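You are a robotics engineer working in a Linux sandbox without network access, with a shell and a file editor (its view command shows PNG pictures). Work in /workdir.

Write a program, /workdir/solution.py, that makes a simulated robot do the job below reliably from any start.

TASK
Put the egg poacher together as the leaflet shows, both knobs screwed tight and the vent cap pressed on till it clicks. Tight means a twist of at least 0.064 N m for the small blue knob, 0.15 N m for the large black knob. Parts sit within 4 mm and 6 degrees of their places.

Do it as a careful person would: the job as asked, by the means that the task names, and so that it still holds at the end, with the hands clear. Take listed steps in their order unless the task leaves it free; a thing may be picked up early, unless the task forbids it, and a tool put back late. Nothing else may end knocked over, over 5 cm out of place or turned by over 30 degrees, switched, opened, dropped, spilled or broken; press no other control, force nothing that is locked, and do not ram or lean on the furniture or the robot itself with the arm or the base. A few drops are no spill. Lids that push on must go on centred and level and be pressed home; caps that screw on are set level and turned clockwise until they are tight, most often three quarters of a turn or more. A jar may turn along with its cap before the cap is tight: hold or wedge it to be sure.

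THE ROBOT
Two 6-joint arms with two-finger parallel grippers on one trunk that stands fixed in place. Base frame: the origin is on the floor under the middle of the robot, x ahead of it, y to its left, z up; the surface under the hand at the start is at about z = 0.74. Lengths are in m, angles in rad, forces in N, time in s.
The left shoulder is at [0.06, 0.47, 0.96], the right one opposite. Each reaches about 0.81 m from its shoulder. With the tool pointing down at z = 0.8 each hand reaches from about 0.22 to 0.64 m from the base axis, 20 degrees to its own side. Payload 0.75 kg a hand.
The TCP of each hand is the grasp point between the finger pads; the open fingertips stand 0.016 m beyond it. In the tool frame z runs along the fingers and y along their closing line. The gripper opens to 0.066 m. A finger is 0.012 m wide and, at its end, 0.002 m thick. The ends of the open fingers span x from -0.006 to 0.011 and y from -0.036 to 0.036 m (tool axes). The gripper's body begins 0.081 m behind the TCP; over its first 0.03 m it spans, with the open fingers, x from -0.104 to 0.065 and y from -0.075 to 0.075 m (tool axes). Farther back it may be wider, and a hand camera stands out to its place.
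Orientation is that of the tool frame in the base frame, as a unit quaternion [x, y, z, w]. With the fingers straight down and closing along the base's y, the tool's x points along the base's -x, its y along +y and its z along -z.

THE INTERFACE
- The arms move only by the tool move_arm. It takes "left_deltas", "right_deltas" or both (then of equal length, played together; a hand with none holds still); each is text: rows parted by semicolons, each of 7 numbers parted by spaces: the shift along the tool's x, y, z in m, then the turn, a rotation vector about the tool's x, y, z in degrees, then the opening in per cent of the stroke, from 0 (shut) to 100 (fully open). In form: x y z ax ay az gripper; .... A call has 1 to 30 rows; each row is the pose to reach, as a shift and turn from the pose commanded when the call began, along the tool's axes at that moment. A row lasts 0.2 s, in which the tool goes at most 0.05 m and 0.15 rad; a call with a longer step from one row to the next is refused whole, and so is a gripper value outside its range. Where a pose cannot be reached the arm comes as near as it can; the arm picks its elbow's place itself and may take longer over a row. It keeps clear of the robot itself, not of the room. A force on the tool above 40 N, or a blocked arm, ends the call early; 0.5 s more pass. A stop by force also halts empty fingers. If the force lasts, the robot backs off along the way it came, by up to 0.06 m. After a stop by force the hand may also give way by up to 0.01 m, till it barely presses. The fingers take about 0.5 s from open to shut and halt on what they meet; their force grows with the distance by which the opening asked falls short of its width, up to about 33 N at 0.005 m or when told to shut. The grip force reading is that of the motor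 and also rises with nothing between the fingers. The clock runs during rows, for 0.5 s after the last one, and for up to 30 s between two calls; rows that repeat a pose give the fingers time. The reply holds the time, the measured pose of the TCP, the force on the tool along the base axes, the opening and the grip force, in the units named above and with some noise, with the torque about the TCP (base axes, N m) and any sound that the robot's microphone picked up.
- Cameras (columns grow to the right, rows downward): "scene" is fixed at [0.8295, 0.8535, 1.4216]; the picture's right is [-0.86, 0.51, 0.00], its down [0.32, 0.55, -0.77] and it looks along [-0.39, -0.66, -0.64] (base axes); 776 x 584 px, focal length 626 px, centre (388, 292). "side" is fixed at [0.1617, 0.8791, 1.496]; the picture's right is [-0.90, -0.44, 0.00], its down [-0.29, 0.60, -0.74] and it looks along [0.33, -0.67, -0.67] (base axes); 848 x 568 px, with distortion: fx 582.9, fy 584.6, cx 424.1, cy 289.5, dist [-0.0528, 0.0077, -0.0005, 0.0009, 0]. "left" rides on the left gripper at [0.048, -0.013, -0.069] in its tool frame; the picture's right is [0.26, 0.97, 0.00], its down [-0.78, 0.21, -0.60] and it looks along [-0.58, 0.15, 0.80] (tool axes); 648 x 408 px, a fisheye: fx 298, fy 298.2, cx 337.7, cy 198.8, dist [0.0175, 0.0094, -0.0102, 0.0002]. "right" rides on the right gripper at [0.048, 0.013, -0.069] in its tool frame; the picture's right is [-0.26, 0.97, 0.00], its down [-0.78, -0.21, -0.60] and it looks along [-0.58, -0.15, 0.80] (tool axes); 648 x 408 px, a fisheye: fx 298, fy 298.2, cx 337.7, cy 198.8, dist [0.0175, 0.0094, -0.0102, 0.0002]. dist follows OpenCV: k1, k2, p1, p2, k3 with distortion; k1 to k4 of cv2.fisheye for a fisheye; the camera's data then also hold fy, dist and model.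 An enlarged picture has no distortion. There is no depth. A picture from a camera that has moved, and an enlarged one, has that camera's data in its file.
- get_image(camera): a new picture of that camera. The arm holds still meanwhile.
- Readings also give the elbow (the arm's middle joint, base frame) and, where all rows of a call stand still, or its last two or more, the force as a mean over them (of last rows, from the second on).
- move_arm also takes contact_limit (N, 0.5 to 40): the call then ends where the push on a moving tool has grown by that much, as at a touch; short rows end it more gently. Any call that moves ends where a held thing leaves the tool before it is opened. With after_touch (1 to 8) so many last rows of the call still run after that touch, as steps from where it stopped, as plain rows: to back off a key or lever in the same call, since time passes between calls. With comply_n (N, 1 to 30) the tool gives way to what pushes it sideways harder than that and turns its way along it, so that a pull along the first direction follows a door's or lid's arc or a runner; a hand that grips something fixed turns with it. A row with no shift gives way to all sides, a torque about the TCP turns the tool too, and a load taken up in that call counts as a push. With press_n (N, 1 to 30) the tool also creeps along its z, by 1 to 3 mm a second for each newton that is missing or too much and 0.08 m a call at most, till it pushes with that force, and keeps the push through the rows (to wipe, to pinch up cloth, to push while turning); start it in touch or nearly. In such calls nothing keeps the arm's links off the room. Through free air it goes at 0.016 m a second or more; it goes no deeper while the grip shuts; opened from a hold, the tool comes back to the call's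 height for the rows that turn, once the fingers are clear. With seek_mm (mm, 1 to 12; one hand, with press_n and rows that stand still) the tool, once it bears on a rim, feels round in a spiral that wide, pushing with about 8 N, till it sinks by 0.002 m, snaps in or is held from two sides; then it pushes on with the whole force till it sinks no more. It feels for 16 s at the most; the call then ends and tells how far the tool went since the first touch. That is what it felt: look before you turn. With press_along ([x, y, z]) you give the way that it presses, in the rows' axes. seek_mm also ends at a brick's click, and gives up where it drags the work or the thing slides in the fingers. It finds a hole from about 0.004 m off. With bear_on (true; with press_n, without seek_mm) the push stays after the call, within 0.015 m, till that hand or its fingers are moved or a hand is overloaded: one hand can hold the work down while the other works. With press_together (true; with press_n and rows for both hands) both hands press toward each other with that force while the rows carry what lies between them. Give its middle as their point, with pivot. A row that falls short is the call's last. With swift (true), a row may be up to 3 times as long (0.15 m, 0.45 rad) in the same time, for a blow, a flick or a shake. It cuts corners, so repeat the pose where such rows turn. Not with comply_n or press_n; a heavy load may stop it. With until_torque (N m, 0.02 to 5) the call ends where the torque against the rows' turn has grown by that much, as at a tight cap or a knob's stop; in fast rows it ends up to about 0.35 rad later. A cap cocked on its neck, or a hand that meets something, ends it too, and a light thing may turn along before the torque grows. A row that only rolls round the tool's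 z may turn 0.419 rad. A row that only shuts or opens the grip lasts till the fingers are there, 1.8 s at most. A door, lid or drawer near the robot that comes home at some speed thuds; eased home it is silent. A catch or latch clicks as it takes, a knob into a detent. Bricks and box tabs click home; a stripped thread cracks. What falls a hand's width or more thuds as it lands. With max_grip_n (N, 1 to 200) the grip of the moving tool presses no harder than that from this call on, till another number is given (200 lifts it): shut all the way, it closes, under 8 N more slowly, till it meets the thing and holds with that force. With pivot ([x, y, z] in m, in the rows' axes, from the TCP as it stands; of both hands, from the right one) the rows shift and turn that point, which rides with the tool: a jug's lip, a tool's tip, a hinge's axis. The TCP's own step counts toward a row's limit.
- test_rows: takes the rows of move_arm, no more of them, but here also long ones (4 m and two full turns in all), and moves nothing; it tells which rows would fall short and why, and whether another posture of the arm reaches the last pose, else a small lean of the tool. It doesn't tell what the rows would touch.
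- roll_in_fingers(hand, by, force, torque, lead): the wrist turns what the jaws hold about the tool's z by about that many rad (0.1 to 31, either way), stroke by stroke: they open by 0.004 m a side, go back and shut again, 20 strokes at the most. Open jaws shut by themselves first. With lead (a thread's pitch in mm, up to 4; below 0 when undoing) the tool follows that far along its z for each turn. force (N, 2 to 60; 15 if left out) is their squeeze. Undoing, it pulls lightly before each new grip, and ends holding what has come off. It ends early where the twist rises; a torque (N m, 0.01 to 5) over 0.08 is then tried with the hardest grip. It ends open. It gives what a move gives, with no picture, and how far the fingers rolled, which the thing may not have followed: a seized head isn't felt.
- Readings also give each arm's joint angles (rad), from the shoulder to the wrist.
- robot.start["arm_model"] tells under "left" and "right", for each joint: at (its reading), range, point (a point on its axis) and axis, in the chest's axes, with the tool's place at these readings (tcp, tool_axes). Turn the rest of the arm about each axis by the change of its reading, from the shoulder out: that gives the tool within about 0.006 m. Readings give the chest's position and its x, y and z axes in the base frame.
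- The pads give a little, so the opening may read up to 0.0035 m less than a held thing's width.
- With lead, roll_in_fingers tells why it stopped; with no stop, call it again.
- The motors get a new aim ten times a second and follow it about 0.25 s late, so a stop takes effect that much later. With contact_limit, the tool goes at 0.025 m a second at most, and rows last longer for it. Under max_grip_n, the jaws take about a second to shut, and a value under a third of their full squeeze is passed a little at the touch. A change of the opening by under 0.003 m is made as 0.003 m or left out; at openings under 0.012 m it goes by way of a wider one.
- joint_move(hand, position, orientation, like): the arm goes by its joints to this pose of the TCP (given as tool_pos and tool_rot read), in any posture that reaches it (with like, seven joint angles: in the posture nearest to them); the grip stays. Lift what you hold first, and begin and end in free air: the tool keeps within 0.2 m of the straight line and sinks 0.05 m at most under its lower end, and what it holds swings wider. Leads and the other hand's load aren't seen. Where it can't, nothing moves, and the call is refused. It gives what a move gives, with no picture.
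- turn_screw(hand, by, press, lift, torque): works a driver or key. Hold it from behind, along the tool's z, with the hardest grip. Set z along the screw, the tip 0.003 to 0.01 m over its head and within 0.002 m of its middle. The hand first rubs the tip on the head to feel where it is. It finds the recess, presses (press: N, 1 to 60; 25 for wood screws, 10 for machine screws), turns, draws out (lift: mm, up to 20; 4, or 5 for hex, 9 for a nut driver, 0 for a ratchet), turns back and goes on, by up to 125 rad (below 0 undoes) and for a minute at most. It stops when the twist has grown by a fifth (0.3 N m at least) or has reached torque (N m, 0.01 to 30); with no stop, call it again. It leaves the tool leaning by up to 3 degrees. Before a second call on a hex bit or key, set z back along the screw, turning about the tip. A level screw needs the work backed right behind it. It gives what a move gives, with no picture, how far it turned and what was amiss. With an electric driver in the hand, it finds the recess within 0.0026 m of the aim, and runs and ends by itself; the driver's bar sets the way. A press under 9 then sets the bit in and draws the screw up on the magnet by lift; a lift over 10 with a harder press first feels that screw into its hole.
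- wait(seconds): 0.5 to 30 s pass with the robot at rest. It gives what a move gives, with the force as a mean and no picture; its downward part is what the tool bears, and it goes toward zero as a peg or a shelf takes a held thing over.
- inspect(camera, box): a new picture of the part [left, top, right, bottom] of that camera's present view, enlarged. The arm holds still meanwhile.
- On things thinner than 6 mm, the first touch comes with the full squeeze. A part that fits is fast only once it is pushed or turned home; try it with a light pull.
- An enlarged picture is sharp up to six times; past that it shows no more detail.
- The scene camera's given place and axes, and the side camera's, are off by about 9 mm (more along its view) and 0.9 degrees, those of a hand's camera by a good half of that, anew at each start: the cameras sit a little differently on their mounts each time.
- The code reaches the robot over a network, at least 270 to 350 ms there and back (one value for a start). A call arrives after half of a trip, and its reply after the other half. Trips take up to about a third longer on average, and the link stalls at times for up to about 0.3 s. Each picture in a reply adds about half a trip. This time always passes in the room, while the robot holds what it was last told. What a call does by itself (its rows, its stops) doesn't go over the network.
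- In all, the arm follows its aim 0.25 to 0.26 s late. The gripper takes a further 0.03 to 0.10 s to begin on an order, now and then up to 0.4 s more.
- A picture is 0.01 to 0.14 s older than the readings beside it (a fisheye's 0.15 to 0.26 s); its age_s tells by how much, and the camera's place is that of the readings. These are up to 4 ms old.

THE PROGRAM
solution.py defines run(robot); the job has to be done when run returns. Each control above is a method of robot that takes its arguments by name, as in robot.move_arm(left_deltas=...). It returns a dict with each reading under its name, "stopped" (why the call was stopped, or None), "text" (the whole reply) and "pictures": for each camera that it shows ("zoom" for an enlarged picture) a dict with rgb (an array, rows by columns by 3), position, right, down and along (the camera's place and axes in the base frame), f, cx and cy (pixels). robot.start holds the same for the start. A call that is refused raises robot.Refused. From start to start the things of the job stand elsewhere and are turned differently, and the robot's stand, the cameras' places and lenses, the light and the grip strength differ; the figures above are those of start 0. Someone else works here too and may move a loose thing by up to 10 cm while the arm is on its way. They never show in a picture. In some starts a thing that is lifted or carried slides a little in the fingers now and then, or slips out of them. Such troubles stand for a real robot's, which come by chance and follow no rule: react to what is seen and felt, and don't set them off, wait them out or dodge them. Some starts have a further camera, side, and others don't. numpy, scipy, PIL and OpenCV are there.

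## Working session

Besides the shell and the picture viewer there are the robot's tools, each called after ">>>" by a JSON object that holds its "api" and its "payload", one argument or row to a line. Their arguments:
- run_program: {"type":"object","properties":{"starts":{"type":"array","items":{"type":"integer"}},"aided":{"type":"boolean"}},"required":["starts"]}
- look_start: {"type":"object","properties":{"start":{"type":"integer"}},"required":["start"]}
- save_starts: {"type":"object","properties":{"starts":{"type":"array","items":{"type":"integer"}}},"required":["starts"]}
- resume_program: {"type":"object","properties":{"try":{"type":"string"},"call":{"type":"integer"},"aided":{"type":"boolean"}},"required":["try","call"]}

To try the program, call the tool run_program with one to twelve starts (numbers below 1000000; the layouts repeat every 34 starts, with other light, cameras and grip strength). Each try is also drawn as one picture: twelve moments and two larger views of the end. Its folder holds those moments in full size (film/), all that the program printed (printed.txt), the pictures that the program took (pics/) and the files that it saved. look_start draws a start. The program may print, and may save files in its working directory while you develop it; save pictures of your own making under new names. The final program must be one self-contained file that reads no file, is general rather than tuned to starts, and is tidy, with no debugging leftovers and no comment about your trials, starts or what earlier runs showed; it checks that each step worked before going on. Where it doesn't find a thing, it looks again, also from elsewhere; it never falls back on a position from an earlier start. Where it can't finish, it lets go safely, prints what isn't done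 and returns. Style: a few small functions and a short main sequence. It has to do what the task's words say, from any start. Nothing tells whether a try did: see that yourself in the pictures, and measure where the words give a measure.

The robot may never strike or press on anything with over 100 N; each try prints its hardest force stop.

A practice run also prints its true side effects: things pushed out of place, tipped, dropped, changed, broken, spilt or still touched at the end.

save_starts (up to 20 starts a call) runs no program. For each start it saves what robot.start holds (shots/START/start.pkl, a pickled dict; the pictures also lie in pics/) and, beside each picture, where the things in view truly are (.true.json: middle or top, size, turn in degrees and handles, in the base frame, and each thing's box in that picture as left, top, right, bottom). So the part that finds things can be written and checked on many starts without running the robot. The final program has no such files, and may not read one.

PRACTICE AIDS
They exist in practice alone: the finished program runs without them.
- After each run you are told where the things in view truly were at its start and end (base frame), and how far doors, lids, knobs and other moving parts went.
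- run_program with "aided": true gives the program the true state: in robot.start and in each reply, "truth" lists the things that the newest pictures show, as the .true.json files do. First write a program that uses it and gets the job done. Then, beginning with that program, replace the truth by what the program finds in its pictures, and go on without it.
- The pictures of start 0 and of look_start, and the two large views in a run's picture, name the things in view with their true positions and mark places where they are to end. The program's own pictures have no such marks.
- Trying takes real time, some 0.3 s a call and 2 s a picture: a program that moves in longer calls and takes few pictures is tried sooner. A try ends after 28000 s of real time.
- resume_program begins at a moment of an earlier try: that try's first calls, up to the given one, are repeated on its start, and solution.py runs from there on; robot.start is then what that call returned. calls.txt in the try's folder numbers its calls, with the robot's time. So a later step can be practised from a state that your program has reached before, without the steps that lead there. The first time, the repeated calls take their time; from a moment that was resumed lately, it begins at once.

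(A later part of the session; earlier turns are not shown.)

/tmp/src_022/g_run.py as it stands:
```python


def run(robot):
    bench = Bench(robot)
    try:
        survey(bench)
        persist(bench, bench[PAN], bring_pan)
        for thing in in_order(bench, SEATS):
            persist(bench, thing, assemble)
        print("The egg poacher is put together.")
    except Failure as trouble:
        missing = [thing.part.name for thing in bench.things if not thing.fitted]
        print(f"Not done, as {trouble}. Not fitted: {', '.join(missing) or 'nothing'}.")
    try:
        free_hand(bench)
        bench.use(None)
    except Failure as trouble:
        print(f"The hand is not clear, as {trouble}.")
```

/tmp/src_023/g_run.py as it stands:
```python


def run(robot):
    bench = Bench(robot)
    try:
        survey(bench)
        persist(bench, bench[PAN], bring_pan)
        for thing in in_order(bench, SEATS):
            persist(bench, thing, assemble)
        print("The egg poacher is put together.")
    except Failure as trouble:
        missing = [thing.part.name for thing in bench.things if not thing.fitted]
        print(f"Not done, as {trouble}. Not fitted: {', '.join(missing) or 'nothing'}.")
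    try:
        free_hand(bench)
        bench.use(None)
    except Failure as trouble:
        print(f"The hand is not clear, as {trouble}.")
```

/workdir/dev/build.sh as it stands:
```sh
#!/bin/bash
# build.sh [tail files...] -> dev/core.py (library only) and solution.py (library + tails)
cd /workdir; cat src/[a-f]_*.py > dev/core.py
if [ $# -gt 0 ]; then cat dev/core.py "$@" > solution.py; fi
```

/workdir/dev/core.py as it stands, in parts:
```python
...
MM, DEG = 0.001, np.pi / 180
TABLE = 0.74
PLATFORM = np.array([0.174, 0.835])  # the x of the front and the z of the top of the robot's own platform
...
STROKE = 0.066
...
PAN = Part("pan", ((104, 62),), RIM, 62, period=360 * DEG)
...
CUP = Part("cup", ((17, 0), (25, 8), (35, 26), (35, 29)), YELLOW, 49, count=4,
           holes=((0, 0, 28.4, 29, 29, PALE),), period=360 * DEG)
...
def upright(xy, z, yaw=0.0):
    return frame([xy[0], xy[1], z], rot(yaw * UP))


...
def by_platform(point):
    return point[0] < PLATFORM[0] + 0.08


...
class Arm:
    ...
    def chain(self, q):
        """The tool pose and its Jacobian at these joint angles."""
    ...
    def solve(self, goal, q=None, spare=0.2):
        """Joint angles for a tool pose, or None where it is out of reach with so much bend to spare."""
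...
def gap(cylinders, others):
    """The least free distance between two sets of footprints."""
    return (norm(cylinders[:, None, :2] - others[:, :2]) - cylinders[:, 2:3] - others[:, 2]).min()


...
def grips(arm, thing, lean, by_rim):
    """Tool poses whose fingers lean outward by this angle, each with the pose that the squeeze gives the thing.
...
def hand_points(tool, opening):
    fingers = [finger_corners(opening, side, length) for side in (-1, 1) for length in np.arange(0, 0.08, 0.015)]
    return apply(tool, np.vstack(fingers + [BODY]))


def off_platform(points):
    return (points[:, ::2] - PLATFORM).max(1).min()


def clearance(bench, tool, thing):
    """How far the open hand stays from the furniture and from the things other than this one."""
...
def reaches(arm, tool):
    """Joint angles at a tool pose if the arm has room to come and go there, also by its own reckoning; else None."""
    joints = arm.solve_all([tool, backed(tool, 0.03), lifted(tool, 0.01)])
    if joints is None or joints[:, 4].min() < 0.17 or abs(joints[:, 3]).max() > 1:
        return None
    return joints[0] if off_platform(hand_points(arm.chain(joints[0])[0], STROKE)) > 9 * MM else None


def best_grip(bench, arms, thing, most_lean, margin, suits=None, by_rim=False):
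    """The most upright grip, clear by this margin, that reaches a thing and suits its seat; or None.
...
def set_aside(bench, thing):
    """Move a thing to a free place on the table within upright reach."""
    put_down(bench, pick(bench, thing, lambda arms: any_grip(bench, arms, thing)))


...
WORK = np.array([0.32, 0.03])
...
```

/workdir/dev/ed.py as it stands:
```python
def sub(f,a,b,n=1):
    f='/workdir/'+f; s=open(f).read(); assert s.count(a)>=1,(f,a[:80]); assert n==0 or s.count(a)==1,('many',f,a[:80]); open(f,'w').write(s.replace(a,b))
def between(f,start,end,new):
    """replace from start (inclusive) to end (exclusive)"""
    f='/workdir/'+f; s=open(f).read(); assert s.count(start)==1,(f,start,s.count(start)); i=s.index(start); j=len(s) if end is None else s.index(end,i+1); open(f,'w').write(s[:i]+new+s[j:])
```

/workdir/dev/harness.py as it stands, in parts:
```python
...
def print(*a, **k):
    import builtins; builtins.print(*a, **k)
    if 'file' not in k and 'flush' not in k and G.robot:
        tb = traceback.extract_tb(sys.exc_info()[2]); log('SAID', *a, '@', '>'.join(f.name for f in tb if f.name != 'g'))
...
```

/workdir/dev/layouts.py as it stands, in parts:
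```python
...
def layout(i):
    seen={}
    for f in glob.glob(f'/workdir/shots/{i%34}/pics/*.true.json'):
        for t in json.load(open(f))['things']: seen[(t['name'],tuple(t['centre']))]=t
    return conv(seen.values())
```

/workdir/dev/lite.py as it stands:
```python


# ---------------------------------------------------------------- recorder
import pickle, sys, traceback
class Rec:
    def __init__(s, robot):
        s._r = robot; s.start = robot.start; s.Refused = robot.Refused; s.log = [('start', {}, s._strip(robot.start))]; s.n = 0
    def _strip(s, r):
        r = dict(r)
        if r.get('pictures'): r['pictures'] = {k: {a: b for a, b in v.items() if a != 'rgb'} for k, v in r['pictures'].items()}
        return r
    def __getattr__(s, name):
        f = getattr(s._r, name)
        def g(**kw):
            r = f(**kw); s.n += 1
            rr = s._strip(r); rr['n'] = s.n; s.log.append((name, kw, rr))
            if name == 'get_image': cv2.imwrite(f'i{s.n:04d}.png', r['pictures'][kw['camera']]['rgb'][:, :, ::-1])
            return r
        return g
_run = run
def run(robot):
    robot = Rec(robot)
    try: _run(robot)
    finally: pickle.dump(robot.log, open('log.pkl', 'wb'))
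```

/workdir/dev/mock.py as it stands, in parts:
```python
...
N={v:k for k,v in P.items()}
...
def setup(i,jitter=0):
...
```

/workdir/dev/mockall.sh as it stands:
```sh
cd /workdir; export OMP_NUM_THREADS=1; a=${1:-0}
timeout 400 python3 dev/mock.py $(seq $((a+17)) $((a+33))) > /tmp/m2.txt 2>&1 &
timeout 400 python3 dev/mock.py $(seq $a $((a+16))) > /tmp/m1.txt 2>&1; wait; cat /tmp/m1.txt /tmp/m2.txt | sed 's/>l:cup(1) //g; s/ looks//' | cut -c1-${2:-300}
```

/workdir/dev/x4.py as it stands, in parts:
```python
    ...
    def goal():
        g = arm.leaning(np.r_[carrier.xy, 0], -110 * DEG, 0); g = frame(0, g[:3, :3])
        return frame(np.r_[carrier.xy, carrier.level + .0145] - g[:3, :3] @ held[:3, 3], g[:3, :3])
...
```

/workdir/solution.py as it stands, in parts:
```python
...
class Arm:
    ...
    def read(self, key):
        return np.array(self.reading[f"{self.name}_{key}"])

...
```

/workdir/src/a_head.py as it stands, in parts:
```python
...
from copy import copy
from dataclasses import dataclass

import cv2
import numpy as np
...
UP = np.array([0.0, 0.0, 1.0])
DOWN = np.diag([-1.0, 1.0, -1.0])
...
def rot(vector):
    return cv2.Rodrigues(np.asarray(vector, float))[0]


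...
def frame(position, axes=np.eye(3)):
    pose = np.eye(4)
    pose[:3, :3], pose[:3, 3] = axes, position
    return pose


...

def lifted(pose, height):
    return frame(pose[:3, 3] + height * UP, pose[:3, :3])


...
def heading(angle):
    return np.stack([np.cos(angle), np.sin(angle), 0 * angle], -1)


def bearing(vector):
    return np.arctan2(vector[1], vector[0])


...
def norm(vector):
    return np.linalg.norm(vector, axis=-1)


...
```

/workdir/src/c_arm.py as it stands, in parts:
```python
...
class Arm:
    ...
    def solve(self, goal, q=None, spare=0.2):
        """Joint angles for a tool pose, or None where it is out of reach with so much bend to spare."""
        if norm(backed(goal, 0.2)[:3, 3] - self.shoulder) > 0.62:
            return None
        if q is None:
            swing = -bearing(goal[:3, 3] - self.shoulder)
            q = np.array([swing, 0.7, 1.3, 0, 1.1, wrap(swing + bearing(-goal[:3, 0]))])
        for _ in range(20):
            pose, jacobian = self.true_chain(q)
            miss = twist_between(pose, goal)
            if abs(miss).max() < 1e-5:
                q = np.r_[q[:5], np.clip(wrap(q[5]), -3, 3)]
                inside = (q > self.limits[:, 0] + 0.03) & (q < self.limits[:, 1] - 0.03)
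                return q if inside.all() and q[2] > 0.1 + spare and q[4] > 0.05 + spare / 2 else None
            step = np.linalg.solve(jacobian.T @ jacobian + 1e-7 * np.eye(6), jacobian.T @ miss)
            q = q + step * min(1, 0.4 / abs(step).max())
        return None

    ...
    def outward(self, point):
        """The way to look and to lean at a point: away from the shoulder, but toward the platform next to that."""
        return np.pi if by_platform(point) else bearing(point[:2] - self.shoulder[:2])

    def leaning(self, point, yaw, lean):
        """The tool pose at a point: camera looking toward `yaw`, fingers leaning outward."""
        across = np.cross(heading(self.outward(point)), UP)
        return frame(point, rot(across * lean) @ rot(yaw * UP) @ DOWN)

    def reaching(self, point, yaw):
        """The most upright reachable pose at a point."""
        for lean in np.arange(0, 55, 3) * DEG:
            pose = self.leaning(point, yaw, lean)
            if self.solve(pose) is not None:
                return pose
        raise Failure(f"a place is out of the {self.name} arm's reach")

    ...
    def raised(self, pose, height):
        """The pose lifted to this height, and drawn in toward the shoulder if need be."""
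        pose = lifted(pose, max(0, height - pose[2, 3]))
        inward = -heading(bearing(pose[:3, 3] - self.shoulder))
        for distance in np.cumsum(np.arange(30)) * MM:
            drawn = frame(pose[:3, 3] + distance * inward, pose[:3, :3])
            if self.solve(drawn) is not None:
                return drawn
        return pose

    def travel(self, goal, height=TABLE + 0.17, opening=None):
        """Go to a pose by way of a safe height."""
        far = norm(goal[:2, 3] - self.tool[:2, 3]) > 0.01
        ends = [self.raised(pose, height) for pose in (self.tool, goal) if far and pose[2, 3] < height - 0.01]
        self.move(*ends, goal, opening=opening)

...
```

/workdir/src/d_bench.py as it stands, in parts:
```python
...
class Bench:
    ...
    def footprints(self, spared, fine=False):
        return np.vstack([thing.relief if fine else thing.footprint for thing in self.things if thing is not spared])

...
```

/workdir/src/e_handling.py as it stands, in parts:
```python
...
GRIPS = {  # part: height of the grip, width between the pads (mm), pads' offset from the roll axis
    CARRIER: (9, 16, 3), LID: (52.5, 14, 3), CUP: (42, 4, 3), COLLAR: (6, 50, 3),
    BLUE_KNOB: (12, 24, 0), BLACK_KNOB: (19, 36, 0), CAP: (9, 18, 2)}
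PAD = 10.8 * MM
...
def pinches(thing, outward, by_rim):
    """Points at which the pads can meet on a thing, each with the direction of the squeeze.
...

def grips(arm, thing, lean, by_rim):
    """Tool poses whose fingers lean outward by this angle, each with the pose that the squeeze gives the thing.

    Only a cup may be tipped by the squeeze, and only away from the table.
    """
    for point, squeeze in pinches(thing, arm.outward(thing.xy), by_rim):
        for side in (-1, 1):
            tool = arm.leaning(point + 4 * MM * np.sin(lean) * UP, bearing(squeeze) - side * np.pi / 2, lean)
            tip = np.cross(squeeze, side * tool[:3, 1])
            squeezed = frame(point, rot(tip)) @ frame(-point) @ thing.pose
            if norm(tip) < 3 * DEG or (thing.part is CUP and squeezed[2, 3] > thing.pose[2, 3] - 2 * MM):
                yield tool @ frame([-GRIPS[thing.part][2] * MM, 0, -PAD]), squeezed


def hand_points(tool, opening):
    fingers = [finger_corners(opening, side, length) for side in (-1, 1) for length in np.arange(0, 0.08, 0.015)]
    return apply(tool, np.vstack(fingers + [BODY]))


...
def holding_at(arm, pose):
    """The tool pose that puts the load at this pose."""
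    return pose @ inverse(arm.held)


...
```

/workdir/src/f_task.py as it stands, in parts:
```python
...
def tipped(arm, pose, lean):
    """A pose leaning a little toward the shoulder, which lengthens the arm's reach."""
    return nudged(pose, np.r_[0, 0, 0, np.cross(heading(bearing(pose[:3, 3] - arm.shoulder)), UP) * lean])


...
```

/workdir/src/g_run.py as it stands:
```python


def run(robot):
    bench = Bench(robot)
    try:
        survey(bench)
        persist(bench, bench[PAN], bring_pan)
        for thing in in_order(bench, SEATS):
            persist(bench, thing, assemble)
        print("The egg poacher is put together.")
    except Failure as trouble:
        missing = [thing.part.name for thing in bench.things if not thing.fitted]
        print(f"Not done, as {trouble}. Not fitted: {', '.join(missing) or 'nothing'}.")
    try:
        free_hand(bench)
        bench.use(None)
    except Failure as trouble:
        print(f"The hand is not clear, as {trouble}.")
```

```bash
cd /workdir; ls runs/027_start310 | grep -v "^i0" | head -30; ls runs/027_start310/pics | wc -l; head -c 900 runs/027_start310/calls.txt; echo; cat dev/replay.py; cat dev/mock.py
```

```text
calls.txt
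film
film.png
log.pkl
log.txt
pics
printed.txt
raw.pkl
solution.py
state_blue3.pkl
state_carrier2.pkl
state_cup4.pkl
state_cup5.pkl
state_cup6.pkl
state_dragged.pkl
state_fastened_blue.pkl
state_survey.pkl
state_tight_blue.pkl
482
1 2.3 s move_arm
2 2.6 s get_image
3 5.4 s move_arm
4 5.7 s get_image
5 8.0 s move_arm
6 8.3 s get_image
7 10.8 s move_arm
8 11.1 s get_image
9 14.0 s move_arm
10 14.4 s get_image
11 16.8 s move_arm
12 17.2 s get_image
13 19.9 s move_arm
14 20.2 s get_image
15 27.2 s move_arm
16 29.2 s move_arm
17 29.6 s get_image
18 32.3 s move_arm
19 32.6 s get_image
20 34.9 s move_arm
21 35.2 s get_image
22 37.7 s move_arm
23 38.0 s get_image
24 40.8 s move_arm
25 41.2 s get_image
26 43.6 s move_arm
27 44.0 s get_image
28 46.6 s move_arm
29 47.0 s get_image
30 76.0 s move_arm
31 79.9 s move_arm
32 80.2 s get_image
33 82.0 s move_arm
34 82.4 s get_image
35 84.5 s move_arm
36 86.5 s move_arm
37 86.9 s get_image
38 90.6 s move_arm
39 90.9 s get_image
40 95.7 s move_arm
41 96.0 s get_image
42 105.0 s move_arm
43 105.3 s get_image
44 107.2 s move_arm
45 107.6 s get_image
46 109.1 s move_arm
47 109.4 s get_
"""replay.py run [last call]: run the try's own code on its recorded replies, with logging; saves states and notes for tv.py."""
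import sys,os,pickle,types,traceback,cv2,numpy as np
sys.path.insert(0,'/workdir/dev')
run='/workdir/runs/'+sys.argv[1]; last=int(sys.argv[2]) if len(sys.argv)>2 else 10**9
src=open(run+'/solution.py').read().split('# ---------------------------------------------------------------- recorder')[0]
if not os.path.exists(run+'/raw.pkl'): os.rename(run+'/log.pkl',run+'/raw.pkl')
L=pickle.load(open(run+'/raw.pkl','rb')); os.chdir(run); open('log.txt','w').close()
H=open('/workdir/dev/harness.py').read().split('_on_stud = on_stud')[0].replace("    cv2.imwrite(f'i{n:04d}.png', view.lens['rgb'][:, :, ::-1])\n",'')
H+='''
def angles(arm, knob): return 'q6 %.0f lag %.0f Tz %.2f Fz %.0f op %.1f' % (np.degrees(arm.q @ arm.clockwise), 1000 * (arm.command - arm.q) @ arm.clockwise, arm.read('ft_torque')[2], force(arm)[2], 1000 * arm.read('opening'))
def whole(bench): return ''
def vs_truth(part, pose): return 'at %s yaw %.0f' % ((pose[:3, 3] - TABLE * UP) * 1000, np.degrees(bearing(pose[:, 0])))
_true_of = true_of
def true_of(part, xy): return None if part is VENT or sys._getframe(1).f_code.co_name in ('vs_seat',) else (np.zeros(3), 0, 0)
wrapped('close_on', lambda r, arm, thing: log(' closed', arm.name, thing.part.name, 'op %.1f' % (1000 * arm.read('opening')), 'tool', (arm.tool[:3, 3] - TABLE * UP) * 1000, 'lean %.0f' % np.degrees(np.arccos(min(1, -arm.tool[2, 2])))))
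wrapped('on_stud', lambda r, bench, arm: log('ONSTUD', r))
_run = run
def run(robot): guarded(robot, _run)
'''
S=types.ModuleType('S'); sys.modules['S']=S; exec(compile(src+H,'replayed.py','exec'),S.__dict__)
class Done(Exception): pass
class Robot:
    class Refused(Exception): pass
    def __init__(s):
        s.i=0; s.start=dict(L[0][2]); s.start['pictures']={k:{**v,'rgb':cv2.imread(f'pics/000_{k}.png')[:,:,::-1].copy()} for k,v in s.start['pictures'].items()}; s.off=False
    def __getattr__(s,name):
        def f(**kw):
            s.i+=1
            if s.i>=len(L) or s.i>last: raise Done()
            n,k,r=L[s.i]; r=dict(r)
            if n!=name: print('DIVERGED',s.i,n,name); raise Done()
            if k!=kw and not s.off:
                a,b=([float(x) for x in next(v for kk,v in d.items() if 'deltas' in kk).replace(';',' ').split()] for d in (k,kw))
                if len(a)!=len(b) or abs(np.subtract(a,b)).max()>.05: s.off=True; print('rows differ from call',s.i)
            if name=='get_image': r['pictures']={c:{**v,'rgb':cv2.imread(f'i{s.i:04d}.png')[:,:,::-1].copy()} for c,v in r['pictures'].items()}
            return r
        return f
S.run(Robot())
"""Kinematic dry run of the planning on all layouts: python3 dev/mock.py [starts]"""
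import sys,time,traceback; sys.path.insert(0,'/workdir/dev')
import core; from tv import *; import plot
N={v:k for k,v in P.items()}
class W: pass
def setup(i,jitter=0):
    b=Bench(Fake(i%34)); rng=np.random.default_rng(i); W.rows=0; W.calls=0; W.looks=0; W.log=[]; W.b=b; W.minclear=(1,'')
    b.things=[Thing(P[n],upright(c,TABLE,y)) for n,c,y in layout(i) if n in P]
    for part in LARGE+SMALL:
        if not any(t.part is part for t in b.things): b.things.append(Thing(part,upright((.3,-.6+.06*SMALL.index(part)),TABLE)))
    for k in range(jitter):
        t=b.things[rng.integers(len(b.things))]
        for _ in range(50):
            old=t.pose; t.pose=upright(t.xy+heading(rng.uniform(0,7))[:2]*rng.uniform(.03,.1),TABLE,t.yaw)
            if gap(t.footprint,b.footprints(t))>.005 and t.xy[0]-t.part.radius>.2 and t.xy[0]+t.part.radius<(.72 if t.xy[1]>-.1 else .8) and min(norm(t.xy-a.shoulder[:2]) for a in b.arms)<max(.68,min(norm(old[:2,3]-a.shoulder[:2]) for a in b.arms)): break
            t.pose=old
    g=np.stack(np.meshgrid(*(np.arange(*s,.01) for s in AREA.T),indexing='ij'),-1).reshape(-1,2); ys=np.vstack([t.footprint for t in b.things])
    b.places=g; b.room=np.minimum.reduce([g[:,0]-.195,.72-g[:,0]+.08*(g[:,1]<-.15),(ys[:,1]+ys[:,2]).max()+.03-g[:,1],g[:,1]-(ys[:,1]-ys[:,2]).min()+.05])
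    for a in b.arms: a.reading={'stopped':None,'text':'',a.name+'_opening':STROKE}; a.q=a.command=a.solve(overlook(a,*PARKING)); a.turned=0
    return b
def send(self,commands,opening=None,**o):
    assert len(commands)<=30; W.rows+=len(commands); W.calls+=1; self.asked=self.asked if opening is None else opening
    P_=[self.chain(c)[0] for c in [self.command]+list(commands)]
    for a,b in zip(P_,P_[1:]):
        t=twist_between(a,b); assert norm(t[:3])<.15 and norm(t[3:])<.45,t
        if self.load and self.load.part not in TWISTS and (norm(t[:3])>.048 or norm(t[3:])>.145): W.log.append('SWIFT%.3f/%.2f'%(norm(t[:3]),norm(t[3:])))
    for c in commands:
        T=self.chain(c)[0]
        if self.load and (o.get('swift') or 0): W.log.append('SWIFT')
        if self.load and self.asked==0 and self.load.part is not PAN:
            pose=T@self.held
            for t in W.b.things:
                if t is not self.load and not t.fitted:
                    for x,y,r,top in t.footprint:
                        d=max(norm(pose[:2,3]-[x,y])-r-self.load.part.radius,pose[2,3]-top)
                        if d<W.minclear[0]: W.minclear=(d,f'{self.load.part.name} vs {t.part.name}')
    self.q=self.command=commands[-1].copy(); self.sag=np.zeros(6)
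    self.reading={'stopped':None,'text':'click',self.name+'_opening':max(self.asked,GRIPS[self.load.part][1]*MM if self.load else 0)}
    if self.asked==0 and not self.load and W.b.things[-1].part is VENT: self.heard='snap'
    if 'until_torque' in o:
        self.turned+=1
        if self.turned%10 in(9,0): self.reading['stopped']='torque'
Arm.holding=lambda s,q:q; Arm.play=lambda s,q:np.zeros(6); Arm.send=send; Arm.bear=lambda s,n:s.send([s.command]*2); Thing.vote=lambda *a:None; core.close_on=lambda a,p:a.grip(0); core.on_stud=lambda *a:True
class V:
    def hide_part(s,*a): pass
def look(s): W.looks+=1; return V()
Arm.look=look; 
def _sight(b,a,t,v,slack,least=0):
    if not t.fitted and slack>.004:
        v=View.__new__(View); v.lens=a.robot.start['pictures'][a.name]; v.camera=a.camera(a.q)[0]
        u=v.pixels(apply(t.pose,t.part.radius*heading(YAWS)+t.part.waist*UP)); s=((u[:,1]>4)&(u[:,1]<404)&(u[:,0]>4)&(u[:,0]<644)).mean()
        if s<(.9 if t.part in SMALL else .55): W.log.append('EDGE:%s%.2f/%d'%(N[t.part],s,slack*1000))
    return True
core.sight=_sight; core.measure_load=lambda a,v:v
_pd=core.put_down
def pd(b,a):
    t=a.load; o=t.xy; lean=np.degrees(np.arccos(-a.tool[2,2])); _pd(b,a); W.log.append('%s:%s(%d)%dcm'%(a.name[0],'rim' if t.part is CUP and a.held[2,3]<.045 else N[t.part],lean,100*norm(t.xy-o)))
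core.put_down=pd
_of=core.offer
def of(b,a):
    l0=np.degrees(np.arccos(min(1,-a.tool[2,2]))); s=_of(b,a); lean=np.degrees(np.arccos(min(1,-a.tool[2,2])))
    if max(l0,lean)>4 or (a.name=='right')!=(a.load.part in(LID,COLLAR,BLACK_KNOB,CAP)): W.log.append('>%s:%s(%d/%d)'%(a.name[0],N[a.load.part],l0,lean))
    return s
core.offer=of
def pr(*a):
    tb=traceback.extract_tb(sys.exc_info()[2]); W.log.append('['+a[0][17:]+' @'+'>'.join(f.name for f in tb[1:])+']')
core.print=pr
if __name__=='__main__':
    ims=[]
    for i in map(int,sys.argv[1:]) if sys.argv[1:] else range(34):
        b=setup(i,0 if i<34 else 3); t0=time.time(); im=plot.base(str(i))
        for t in b.things: plot.draw(im,N[t.part],t.xy,t.yaw,1)
        try:
            persist(b,b[PAN],bring_pan)
            for t in b.things: plot.draw(im,N[t.part],t.xy,t.yaw)
            W.log.append('|')
            for t in in_order(b,SEATS): persist(b,t,assemble)
        except Failure as e: W.log.append('FAIL '+str(e))
        except Exception as e: pr(' '*17+repr(e)[:80])
        print(i,' '.join(W.log),'| %ds %d looks cpu %.0f clear %.0f %s'%(W.rows*.2+W.calls*.85,W.looks,time.time()-t0,W.minclear[0]*1000,W.minclear[1]),flush=True); ims.append(im)
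    cv2.imwrite('/tmp/lay.png',plot.grid(ims,5))
```

```bash
cd /workdir; export OMP_NUM_THREADS=1; bash dev/build.sh; time bash dev/mockall.sh 0 230
```

```text
0 | >l:cup(8/0) r:cap(36)10cm | 829s 87 cpu 17 clear 26 carrier vs cup
1 l:blue(0)5cm | >l:cup(8/1) l:rim(12)13cm | 850s 92 cpu 18 clear 31 collar vs vent cap
2 l:blue(0)15cm l:carrier(0)3cm | >l:cup(28/12) r:cap(32)14cm | 883s 97 cpu 18 clear 37 carrier vs cup
3 l:blue(0)11cm | >l:cup(20/10) >r:cap(12/12) | 823s 87 cpu 16 clear 30 carrier vs cup
4 l:blue(0)15cm l:carrier(0)4cm | >l:cup(8/6) >l:cup(16/2) | 856s 92 cpu 17 clear 46 carrier vs blue knob
5 l:carrier(0)6cm | l:rim(12)13cm >l:cup(28/19) >r:cap(20/19) | 856s 92 cpu 16 clear 22 carrier vs cup
6 l:blue(0)20cm | >l:cup(8/5) >r:collar(8/7) | 834s 87 cpu 16 clear 45 blue knob vs carrier
7 l:carrier(0)3cm | EDGE:cup0.88/30 EDGE:cup0.88/5 EDGE:cup0.88/30 EDGE:cup0.88/5 >l:cup(32/11) | 832s 87 cpu 11 clear 23 carrier vs blue knob
8 l:blue(0)22cm | l:rim(12)7cm >l:cup(20/9) | 860s 92 cpu 16 clear 49 carrier vs blue knob
9 | >l:cup(8/0) >l:cup(32/13) r:black(4)7cm | 823s 87 cpu 15 clear 35 carrier vs cup
10 | l:blue(12)8cm r:rim(16)16cm >r:cup(0/0) >r:lid(16/16) | 844s 93 cpu 13 clear 48 carrier vs cup
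11 | >l:cup(20/11) >l:cup(28/12) | 802s 82 cpu 14 clear 15 carrier vs cup
12 | >r:blue(0/0) >l:cup(20/10) >r:cap(8/7) | 818s 84 cpu 13 clear 40 collar vs black knob
13 | >r:blue(0/0) >l:cup(24/12) r:collar(32)15cm >r:cap(12/12) | 852s 89 cpu 17 clear 26 cup vs cup
14 l:carrier(0)9cm | l:blue(8)7cm >l:cup(8/1) >r:collar(8/7) | 854s 92 cpu 17 clear 24 carrier vs cup
15 r:collar(0)5cm l:carrier(0)6cm | l:blue(20)10cm >l:cup(16/5) >r:collar(4/4) | 897s 97 cpu 15 clear 19 carrier vs pan
16 l:blue(0)8cm | EDGE:cup0.88/30 l:rim(40)22cm r:cap(28)13cm | 879s 97 cpu 18 clear 23 carrier vs cup
17 | l:blue(4)2cm >l:cup(20/3) >l:cup(28/13) r:black(20)11cm | 850s 92 cpu 17 clear 23 carrier vs blue knob
18 l:blue(0)10cm | >l:cup(16/8) | 842s 87 cpu 15 clear 25 carrier vs cup
19 l:blue(0)13cm | l:rim(11)6cm | 851s 92 cpu 14 clear 26 collar vs black knob
20 | l:rim(32)18cm | 823s 87 cpu 12 clear 51 black knob vs vent cap
21 l:cup(0)8cm l:carrier(16)12cm | l:rim(24)18cm >r:cup(32/16) r:black(28)13cm | 917s 103 cpu 18 clear 20 carrier vs blue knob
22 | l:rim(36)20cm >r:collar(8/8) | 817s 87 cpu 17 clear 29 carrier vs cup
23 l:cup(0)25cm l:cup(0)7cm l:carrier(16)8cm | >l:carrier(4/3) >r:blue(0/0) >l:cup(16/15) r:black(20)11cm | 935s 104 cpu 19 clear 19 carrier vs cup
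24 | EDGE:cup0.88/30 EDGE:cup0.88/5 l:rim(12)9cm EDGE:cup0.88/30 EDGE:cup0.88/5 >l:cup(24/12) | 828s 87 cpu 14 clear 29 carrier vs blue knob
25 l:blue(0)14cm l:carrier(0)3cm | >l:cup(24/22) >l:cup(8/3) | 846s 92 cpu 17 clear 42 cup vs cup
26 r:blue(0)4cm l:cup(0)11cm l:carrier(0)4cm | >r:blue(0/0) l:rim(12)13cm EDGE:cup0.78/30 l:rim(40)22cm >r:cap(12/11) | 962s 109 cpu 20 clear 12 carrier vs cup
27 l:cup(0)18cm l:carrier(0)4cm | >r:blue(0/0) l:cup(32)21cm r:black(36)12cm >r:cap(12/12) | 933s 104 cpu 26 clear 36 carrier vs cup
28 l:blue(0)22cm | | 835s 87 cpu 18 clear 49 carrier vs blue knob
29 l:carrier(0)6cm | >r:blue(0/0) l:rim(12)10cm >l:cup(8/1) l:cup(28)18cm | 898s 99 cpu 21 clear 48 carrier vs blue knob
30 r:blue(0)7cm l:carrier(0)7cm | >r:blue(0/0) >l:cup(8/2) l:rim(36)21cm r:black(4)5cm >r:cap(20/19) | 924s 104 cpu 19 clear 46 blue knob vs collar
31 l:blue(0)9cm | >l:cup(20/3) l:rim(36)21cm r:black(4)5cm | 876s 97 cpu 16 clear 40 carrier vs cup
32 r:lid(0)11cm | >l:cup(8/2) >r:collar(4/2) | 843s 87 cpu 15 clear 33 carrier vs blue knob
33 | >l:cup(20/10) | 797s 82 cpu 17 clear 32 carrier vs cup
real	4m57.704s
user	9m12.427s
sys	0m5.271s
```

```bash
cd /workdir; export OMP_NUM_THREADS=1; cat > /tmp/p1.py <<'E'
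import sys; sys.path.insert(0,'/workdir/dev')
import mock; from mock import *
import core
def one(part,xy,yaw,stage):
    b=setup(28); t=b[part]
    for o in b.things:
        if o is not t and gap(o.footprint,np.array([[*xy,part.radius+.02,0]]))<0 and o.part is not PAN: o.pose=upright((.4,-.55),TABLE)
    b[PAN].pose=upright(WORK,TABLE,b[PAN].yaw); b[PAN].fitted=True
    t.pose=upright(xy,TABLE,yaw)
    if gap(t.footprint,b[PAN].footprint)<0: return 'x'
    ch=None
    for margin in np.array([6,1,-4,-12])*MM:
        ch=best_grip(b,b.arms,t,32,margin) or (part is CUP and best_grip(b,b.arms,t,56,margin,by_rim=True)) or best_grip(b,b.arms,t,56,margin)
        if ch: break
    if not ch: return 'NONE'
    try: set_aside(b,t)
    except Failure as e: return 'FAIL:'+str(e)[:20]
    return '%s%.0f/%d%s'%(ch[0].name[0],np.degrees(np.arccos(min(1,-(upright(xy,TABLE,yaw)@ch[1])[2,2]))),margin*1000,'' if not by_platform(t.xy) else 'STAY')
for part in [P[n] for n in sys.argv[1:]]:
    for dx in (.002,.012,.03,.05):
        x=PLATFORM[0]+part.radius+dx
        print(N[part],'x %.3f'%x,' '.join(one(part,(x,y),1.0+7*y,0) for y in (-.4,-.3,-.2,-.12,0.03,.09,.15,.25,.4)),flush=True)
E
timeout 560 python3 /tmp/p1.py blue collar > /tmp/a.txt 2>&1 & timeout 560 python3 /tmp/p1.py cup cap black; wait; cat /tmp/a.txt
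```

```text
cup x 0.211 r12/6 r4/6 r8/6 r4/6 x x l12/6 l12/6 l12/6
cup x 0.221 r4/6 r0/6 r0/6 r0/6 x x l12/6 l12/6 l12/6
cup x 0.239 r0/6 r0/6 r0/6 r0/6 x x l4/6 NONE NONE
cup x 0.259 r0/6 r0/6 r0/6 r0/6 x x x NONE NONE
cap x 0.185 NONE NONE NONE NONE NONE NONE NONE NONE NONE
cap x 0.195 r28/6 r16/6 r16/6 r16/6 l16/-12 l16/-12 l16/-4 l16/6 l28/-12STAY
cap x 0.213 r4/6 r4/6 r4/6 r4/6 x l8/-12 l4/6 l4/6 l4/6
cap x 0.233 r4/6 r4/6 r4/6 r4/6 x x l4/6 l4/6 l4/6
black x 0.193 r24/6 r16/6 r16/6 r16/6 l16/-4 l16/-12 l16/6 l16/6 l24/6
black x 0.203 r16/6 r8/6 r8/6 r8/6 x l8/-12 l8/6 l8/6 l16/6
black x 0.221 r0/6 r0/6 r0/6 r0/6 x x l0/6 l0/6 l0/6
black x 0.241 r0/6 r0/6 r0/6 r0/6 x x l0/6 l0/6 l0/6
blue x 0.188 NONE r20/6 r20/6 r20/6 l20/-4 l20/-4 l20/-4 l20/6 NONE
blue x 0.198 r20/6 r12/6 r12/6 r12/6 l12/-4 l12/-12 l12/6 l12/6 l20/6
blue x 0.216 r4/6 r4/6 r4/6 r4/6 x l4/-12 l4/6 l4/6 l4/6
blue x 0.236 r4/6 r4/6 r4/6 r4/6 x x l4/6 l4/6 l4/6
collar x 0.201 r32/6STAY r12/6 r12/6 r12/6 x l12/-12 l12/1 l12/6 NONE
collar x 0.211 r24/6 r8/6 r8/6 r8/6 x x l8/-4 l8/6 l24/-4
collar x 0.229 r8/6 r8/6 r8/6 r8/6 x x l8/-4 l8/6 l8/6
collar x 0.249 r0/6 r0/6 r0/6 r4/6 x x l4/1 l0/6 l0/6
```

```bash
cd /workdir; export OMP_NUM_THREADS=1; cat > /tmp/p2.py <<'E'
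import sys; sys.path.insert(0,'/workdir/dev')
import mock; from mock import *
import core
b=setup(28); t=b[CUP]
for xy,yaw in (((.259,.25),2.75),((.239,.4),3.8)):
    t.pose=upright(xy,TABLE,yaw); print(xy,[(o.part.name,round(gap(o.footprint,t.footprint),3)) for o in b.things if o is not t and gap(o.footprint,t.footprint)<.05])
    for lean in (0,8,16):
        for tool,sq in grips(b.left,t,lean*DEG,False):
            q=b.left.solve(tool); print(lean,q if q is None else q.round(2),reaches(b.left,tool) is not None,round(clearance(b,tool,t),3),q is not None and round(off_platform(hand_points(b.left.chain(q)[0],STROKE)),3))
print(b.left.limits)
for part in ('cup','collar','blue','black','cap','carrier','lid'):
    X=np.array([c for i in range(34) for n,c,y in layout(i) if n==part]); print(part,X.min(0).round(2),X.max(0).round(2),'x<.33:',X[X[:,0]<.33].round(2).tolist())
E
python3 /tmp/p2.py
```

```text
(0.259, 0.25) []
0 [ 0.9  0.2  2.4 -0.   0.6 -1.1] False 0.013 0.001
0 [0.9 0.2 2.4 0.  0.6 2. ] False 0.013 0.0
(0.239, 0.4) []
0 [ 0.5 -0.   2.7 -0.   0.5 -0.4] False 0.002 -0.012
0 [ 0.5 -0.1  2.7  0.   0.5  2.8] False 0.002 -0.011
[[-3.1  3.1]
 [-1.8  1.2]
 [ 0.   3.1]
 [-3.1  3.1]
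 [-1.8  2.2]
 [-3.1  3.1]]
cup [ 0.3 -0.1] [0.8 0.6] x<.33: [[0.3, 0.45], [0.3, 0.26], [0.31, 0.19], [0.32, 0.44], [0.31, 0.27], [0.29, 0.33], [0.3, 0.37], [0.29, 0.21], [0.3, 0.45], [0.32, 0.36], [0.32, 0.51], [0.32, 0.12], [0.3, 0.51], [0.29, -0.03], [0.29, 0.4], [0.33, 0.1], [0.3, 0.02], [0.32, 0.44]]
collar [ 0.2 -0.7] [ 0.8 -0.1] x<.33: [[0.3, -0.38], [0.31, -0.45], [0.3, -0.25], [0.22, -0.21], [0.27, -0.36], [0.23, -0.21], [0.31, -0.09], [0.24, -0.16], [0.32, -0.2]]
blue [ 0.3 -0.2] [0.7 0.3] x<.33: [[0.3, 0.31], [0.26, 0.13], [0.32, 0.09], [0.31, 0.03], [0.27, 0.17], [0.31, -0.02], [0.29, -0.04], [0.32, 0.12], [0.28, 0.15], [0.27, 0.07], [0.28, 0.05], [0.27, 0.25], [0.32, 0.04], [0.27, -0.09], [0.31, -0.16], [0.29, -0.04], [0.31, -0.13], [0.32, -0.08], [0.29, 0.09], [0.31, 0.17], [0.31, 0.19]]
black [ 0.3 -0.7] [ 0.8 -0.2] x<.33: [[0.28, -0.38], [0.31, -0.25], [0.27, -0.16], [0.29, -0.39], [0.27, -0.26]]
cap [ 0.3 -0.7] [ 0.8 -0.3] x<.33: [[0.26, -0.42], [0.32, -0.33]]
carrier [0.3 0. ] [0.6 0.3] x<.33: [[0.32, 0.35]]
lid [ 0.4 -0.4] [ 0.7 -0.1] x<.33: []
```

```bash
cd /workdir; export OMP_NUM_THREADS=1; grep -n "leaning(\|outward\|by_platform" src/*.py; cat dev/ed.py
```

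```text
src/a_head.py:157:def by_platform(point):
src/c_arm.py:107:    def outward(self, point):
src/c_arm.py:109:        return np.pi if by_platform(point) else bearing(point[:2] - self.shoulder[:2])
src/c_arm.py:111:    def leaning(self, point, yaw, lean):
src/c_arm.py:112:        """The tool pose at a point: camera looking toward `yaw`, fingers leaning outward."""
src/c_arm.py:113:        across = np.cross(heading(self.outward(point)), UP)
src/c_arm.py:119:            pose = self.leaning(point, yaw, lean)
src/d_bench.py:7:ON_RIM = (  # how a large part may lie on the pan: its distance from the axis, its height (mm) and its tilt outward (degrees)
src/d_bench.py:278:    yaw, others = arm.outward(thing.xy) + turn * DEG, bench.footprints(thing)
src/d_bench.py:283:        pose = backed(arm.leaning(np.r_[thing.xy, thing.level] - aside * heading(yaw), yaw, lean), height / np.cos(lean))
src/e_handling.py:18:def pinches(thing, outward, by_rim):
src/e_handling.py:23:    height, start = GRIPS[thing.part][0] * UP, bearing(-thing.pose[2]) if thing.askew else outward - thing.yaw
src/e_handling.py:35:    """Tool poses whose fingers lean outward by this angle, each with the pose that the squeeze gives the thing.
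src/e_handling.py:39:    for point, squeeze in pinches(thing, arm.outward(thing.xy), by_rim):
src/e_handling.py:41:            tool = arm.leaning(point + 4 * MM * np.sin(lean) * UP, bearing(squeeze) - side * np.pi / 2, lean)
src/e_handling.py:194:    arm.travel(arm.raised(holding_at(arm, pose), 0), max(tops + [PLATFORM[1] if by_platform(now[:, 3]) else TABLE]) + 0.035 + arm.tool[2, 3] - now[2, 3])
src/e_handling.py:237:    usable = (free > 0.012) & (reach > least_reach) & (reach < 0.74) & ~by_platform(places.T)
src/e_handling.py:245:        for outward in (bearing(thing.xy - arm.shoulder[:2]) - thing.yaw, bearing(fingers)):
src/e_handling.py:246:            yield upright(xy, TABLE, bearing(xy - arm.shoulder[:2]) - outward)
def sub(f,a,b,n=1):
    f='/workdir/'+f; s=open(f).read(); assert s.count(a)>=1,(f,a[:80]); assert n==0 or s.count(a)==1,('many',f,a[:80]); open(f,'w').write(s.replace(a,b))
def between(f,start,end,new):
    """replace from start (inclusive) to end (exclusive)"""
    f='/workdir/'+f; s=open(f).read(); assert s.count(start)==1,(f,start,s.count(start)); i=s.index(start); j=len(s) if end is None else s.index(end,i+1); open(f,'w').write(s[:i]+new+s[j:])
```

```bash
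cd /workdir; export OMP_NUM_THREADS=1; cat > /tmp/e.py <<'E'
import sys; sys.path.insert(0,'/workdir/dev')
from ed import *
between('src/a_head.py','def by_platform',None,'''def by_platform(point, within=0.08):
    return point[0] < PLATFORM[0] + within


''')
sub('src/a_head.py','''def lifted(pose, height):''','''def leaning(point, yaw, lean, way):
    """The tool pose at a point: camera looking toward `yaw`, fingers leaning toward `way`."""
    return frame(point, rot(np.cross(heading(way), UP) * lean) @ rot(yaw * UP) @ DOWN)


def lifted(pose, height):''')
between('src/c_arm.py','    def outward(self','    def reaching','''    def outward(self, point):
        return bearing(point[:2] - self.shoulder[:2])

''')
sub('src/c_arm.py','pose = self.leaning(point, yaw, lean)','pose = leaning(point, yaw, lean, self.outward(point))')
sub('src/c_arm.py','swing = -bearing(goal[:3, 3] - self.shoulder)','swing = -self.outward(goal[:, 3])')
sub('src/c_arm.py','inward = -heading(bearing(pose[:3, 3] - self.shoulder))','inward = -heading(self.outward(pose[:, 3]))')
sub('src/d_bench.py','    yaw, others = arm.outward(thing.xy) + turn * DEG, bench.footprints(thing)\n','''    way = np.pi if by_platform(thing.xy) else arm.outward(thing.xy)
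    yaw, others = way + turn * DEG, bench.footprints(thing)
''')
sub('src/d_bench.py','arm.leaning(np.r_[thing.xy, thing.level] - aside * heading(yaw), yaw, lean)','leaning(np.r_[thing.xy, thing.level] - aside * heading(yaw), yaw, lean, way)')
between('src/e_handling.py','def grips(','def hand_points','''def grips(arm, thing, lean, by_rim):
    """Tool poses that lean outward or toward the platform by this angle, each with the pose that the squeeze gives the thing.

    Only a cup may be tipped by the squeeze, and only away from the table.
    """
    for way in (arm.outward(thing.xy), np.pi)[:2 if by_platform(thing.xy, 0.13) else 1]:
        for (point, squeeze), side in product(pinches(thing, way, by_rim), (-1, 1)):
            tool = leaning(point + 4 * MM * np.sin(lean) * UP, bearing(squeeze) - side * np.pi / 2, lean, way)
            tip = np.cross(squeeze, side * tool[:3, 1])
            squeezed = frame(point, rot(tip)) @ frame(-point) @ thing.pose
            if norm(tip) < 3 * DEG or (thing.part is CUP and squeezed[2, 3] > thing.pose[2, 3] - 2 * MM):
                yield tool @ frame([-GRIPS[thing.part][2] * MM, 0, -PAD]), squeezed


''')
sub('src/a_head.py','from dataclasses import dataclass\n','from dataclasses import dataclass\nfrom itertools import product\n')
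sub('src/e_handling.py','''    arm.travel(arm.raised(holding_at(arm, pose), 0), max(tops + [PLATFORM[1] if by_platform(now[:, 3]) else TABLE]) + 0.035 + arm.tool[2, 3] - now[2, 3])''',
'''    highest = max([PLATFORM[1] if by_platform(now[:, 3]) else TABLE, *tops])
    arm.travel(arm.raised(holding_at(arm, pose), 0), highest + 0.035 + arm.tool[2, 3] - now[2, 3])''')
sub('src/e_handling.py','''        for outward in (bearing(thing.xy - arm.shoulder[:2]) - thing.yaw, bearing(fingers)):
            yield upright(xy, TABLE, bearing(xy - arm.shoulder[:2]) - outward)''','''        for turn in (arm.outward(thing.xy) - thing.yaw, bearing(fingers)):
            yield upright(xy, TABLE, arm.outward(xy) - turn)''')
sub('src/f_task.py','heading(bearing(pose[:3, 3] - arm.shoulder))','heading(arm.outward(pose[:, 3]))')
E
python3 /tmp/e.py; bash dev/build.sh; sed -i 's/for dx in (.002,.012,.03,.05)/for dx in ((.002,.012,.03,.05,.07,.09) if part is CUP else (.004,.02,.05))/' /tmp/p1.py
timeout 560 python3 /tmp/p1.py blue collar cap > /tmp/a.txt 2>&1 & timeout 560 python3 /tmp/p1.py cup carrier; wait; cat /tmp/a.txt
```

```text
cup x 0.211 r12/6 r4/6 r8/6 r4/6 x x l12/6 l12/6 l12/6
cup x 0.221 r4/6 r0/6 r0/6 r0/6 x x l12/6 l12/6 l12/6
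cup x 0.239 r0/6 r0/6 r0/6 r0/6 x x l4/6 l12/6 l12/6
cup x 0.259 r0/6 r0/6 r0/6 r0/6 x x x l12/6 l12/6
cup x 0.279 r0/6 r0/6 r0/6 r0/6 x x x l0/6 l0/6
cup x 0.299 r0/6 r0/6 r0/6 r0/6 x x x l0/6 l0/6
carrier x 0.276 r0/6 r0/6 r0/6 x x x x l0/6 l0/6
carrier x 0.292 r0/6 r0/6 r0/6 x x x x l0/6 l0/6
carrier x 0.322 r0/6 r0/6 r0/6 x x x x l0/6 l0/6
blue x 0.190 NONE r20/6 r20/6 r20/6 l20/-4 l20/-4 l20/-4 l20/6 NONE
blue x 0.206 r20/6 r8/6 r8/6 r8/6 x l8/-12 l8/6 l8/6 l20/6
blue x 0.236 r4/6 r4/6 r4/6 r4/6 x x l4/6 l4/6 l4/6
collar x 0.203 r32/6STAY r12/6 r12/6 r12/6 x l12/-12 l12/1 l12/6 NONE
collar x 0.219 r8/6 r8/6 r8/6 r8/6 x x l8/1 l8/6 l8/6
collar x 0.249 r0/6 r0/6 r0/6 r4/6 x x l4/1 l0/6 l0/6
cap x 0.187 NONE NONE NONE NONE NONE NONE NONE NONE NONE
cap x 0.203 r28/6STAY r8/6 r8/6 r8/6 l8/-12 l8/-12 l8/6 l8/6 l28/-12STAY
cap x 0.233 r4/6 r4/6 r4/6 r4/6 x x l4/6 l4/6 l4/6
```

```bash
cd /workdir; export OMP_NUM_THREADS=1; cat -A src/f_task.py | tail -4; cat -A src/g_run.py | head -3; cat dev/smoke.py | head -60
```

```text
    elif thing.part is CAP:$
        press_home(bench, thing)$
$
$
$
$
def run(robot):$
"""Run solution.py on a kinematic fake robot with the vision run for real a few times but its results faked."""
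import sys,os,pickle,collections,time; sys.path.insert(0,'/workdir/dev')
import numpy as np, types
from layouts import layout
S=types.ModuleType('S'); sys.modules['S']=S; exec(compile(open('/workdir/solution.py').read(),'solution.py','exec'),S.__dict__)
os.makedirs('/tmp/smoke',exist_ok=True); os.chdir('/tmp/smoke'); open('log.txt','w').close()
i=int(sys.argv[1]); start=pickle.load(open(f'/workdir/shots/{i}/start.pkl','rb'))
import glob; L=pickle.load(open(sorted(glob.glob(f'/workdir/runs/018_start{i}/log.pkl'))[0],'rb')); start['truth']=L[0][2]['truth']
P=dict(pan=S.PAN,carrier=S.CARRIER,lid=S.LID,cup=S.CUP,collar=S.COLLAR,blue=S.BLUE_KNOB,black=S.BLACK_KNOB,cap=S.CAP)
B=[]; _init=S.Bench.__init__
def init(s,r): _init(s,r); B.append(s)
S.Bench.__init__=init
class Robot:
    class Refused(Exception): pass
    def __init__(s): s.start=start; s.now={k:v for k,v in start.items() if k!='pictures'}; s.turns=0; s.bears=0; s.t=0
    def move_arm(s,**k):
        h='left' if 'left_deltas' in k else 'right'; a=getattr(B[0],h); rows=np.array([r.split() for r in k[h+'_deltas'].split(';')],float); assert len(rows)<=30 and (rows[:,6]>=0).all() and (rows[:,6]<=100.001).all()
        d=np.diff(np.vstack([np.zeros(7),rows]),axis=0); m=3 if k.get('swift') else 1; assert S.norm(d[:,:3]).max()<.05*m
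        q=a.q; half=a.play(a.wanted[-1])/2
        for c in a.wanted: c=2*c-a.holding(c)+a.sag+.003; q=c-np.clip(c-q,-half,half)
        if getattr(a,'stiff',0): q=np.r_[a.q[:5],q[5]]
        J=np.zeros(7); J[S.JOINTS]=q; w=rows[-1,6]/100*S.STROKE
        if w==0: w=0 if len(rows)==1 and getattr(s,'dropped',0) else S.GRIPS[a.load.part][1]*1e-3 if a.load else .036
        s.dropped=len(rows)==3 and rows[0,6]>0 and not rows[:,:6].any()
        s.t+=.2*len(rows)+.85; stop=None
        if 'until_torque' in k: s.turns+=1; stop='torque' if s.turns%10 in(9,0) else None
        s.now.update({h+'_joint angles':J,h+'_tool_pos':a.chain(q)[0][:3,3],h+'_opening':w,'stopped':stop,'text':'','heard':'snap' if a.stiff>22 else '','time_s':s.t}); return dict(s.now)
    def get_image(s,camera):
        a=getattr(B[0],camera); c=a.chain(a.q)[0]@a.stated_mount; p=dict(start['pictures'][camera]); p.update(position=c[:3,3],right=c[:3,0],down=c[:3,1],along=c[:3,2])
        return {'pictures':{camera:p},'truth':start['truth']}
    def wait(s,seconds): return dict(s.now)
_send=S.Arm.send
def send(a,commands,*x,**k): a.wanted=np.array(commands); return _send(a,commands,*x,**k)
S.Arm.send=send; _bear=S.Arm.bear
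def bear(a,n): a.stiff=n; return _bear(a,n)
S.Arm.bear=bear; S.Arm.stiff=0; _fo=S.Arm.follow
def follow(a,*x,**k): a.stiff=0; return _fo(a,*x,**k)
S.Arm.follow=follow
count=collections.Counter()
def fake(name,result,key=lambda *a,**k:0,times=1):
    real=getattr(S,name)
    def f(*a,**k):
        tag=(name,sys._getframe(1).f_code.co_name,key(*a,**k)); count[tag]+=1
        if count[tag]<=times: real(*a,**k)
        r=result(*a,**k)
        if name=='fit_edges' and hasattr(S,'remember'): S.remember(r)
        return r
    setattr(S,name,f)
true=lambda:[S.Thing(P[n],S.upright(c,S.TABLE,y)) for n,c,y in layout(i) if n in P]
mk=lambda pose:S.Fit(pose.copy(),np.eye(6)*1e-6,1,.8,.2)
fake('fit_edges',lambda v,m,g,*a,**k:mk(g),times=4)
fake('find',lambda v,part,box=S.AREA,height=S.TABLE,*a,**k:[mk(t.pose) for t in (B[0].things or true()) if t.part is part and (t.xy>box[0]).all() and (t.xy<box[1]).all()],lambda v,part,*a,**k:part.name)
fake('yaw_votes',lambda *a:np.zeros(len(S.YAWS)),lambda v,part,o:part.name)
fake('identify',lambda *a:true())
g=np.stack(np.meshgrid(*(np.arange(*s,.01) for s in S.AREA.T),indexing='ij'),-1).reshape(-1,2)
fake('map_table',lambda *a:(g,np.minimum(g[:,0]-.195,.72-g[:,0])))
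fake('candidates',lambda v,part,box,h:[box.mean(0)]); fake('filling',lambda *a:1); R=np.random.default_rng(0); fake('end_vote',lambda v,part,pose:R.uniform(-1,1)+(3 if pose[2,2]>.9 and R.random()<.2 else 0))
if len(sys.argv)>2: S.which=lambda r:int(sys.argv[2])
S.cv2=types.SimpleNamespace(**{**{k:getattr(S.cv2,k) for k in dir(S.cv2)},'imwrite':lambda *a:0})
t=time.time(); r=Robot(); S.run(r); print('smoke ended, robot time %.0f, cpu %.0f'%(r.t,time.time()-t))
```

```bash
cd /workdir; export OMP_NUM_THREADS=1; python3 - <<'E'
f='/workdir/src/f_task.py'; s=open(f).read().rstrip('\n')+'\n\n\n'; open(f,'w').write(s)
f='/workdir/src/g_run.py'; s=open(f).read().lstrip('\n'); open(f,'w').write(s)
E
bash dev/build.sh src/g_run.py dev/lite.py; (for i in 1 10; do timeout 280 python3 dev/smoke.py $i 2>&1 | tail -4; done) > /tmp/a.txt & for i in 23 27; do timeout 280 python3 dev/smoke.py $i 2>&1 | tail -4; done; wait; cat /tmp/a.txt; python3 -m pyflakes solution.py 2>&1 | head
```

```text
The egg poacher is put together.
smoke ended, robot time 1007, cpu 25
The egg poacher is put together.
smoke ended, robot time 1000, cpu 22
The egg poacher is put together.
smoke ended, robot time 917, cpu 22
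The egg poacher is put together.
smoke ended, robot time 915, cpu 21
python3.13: No module named pyflakes
```

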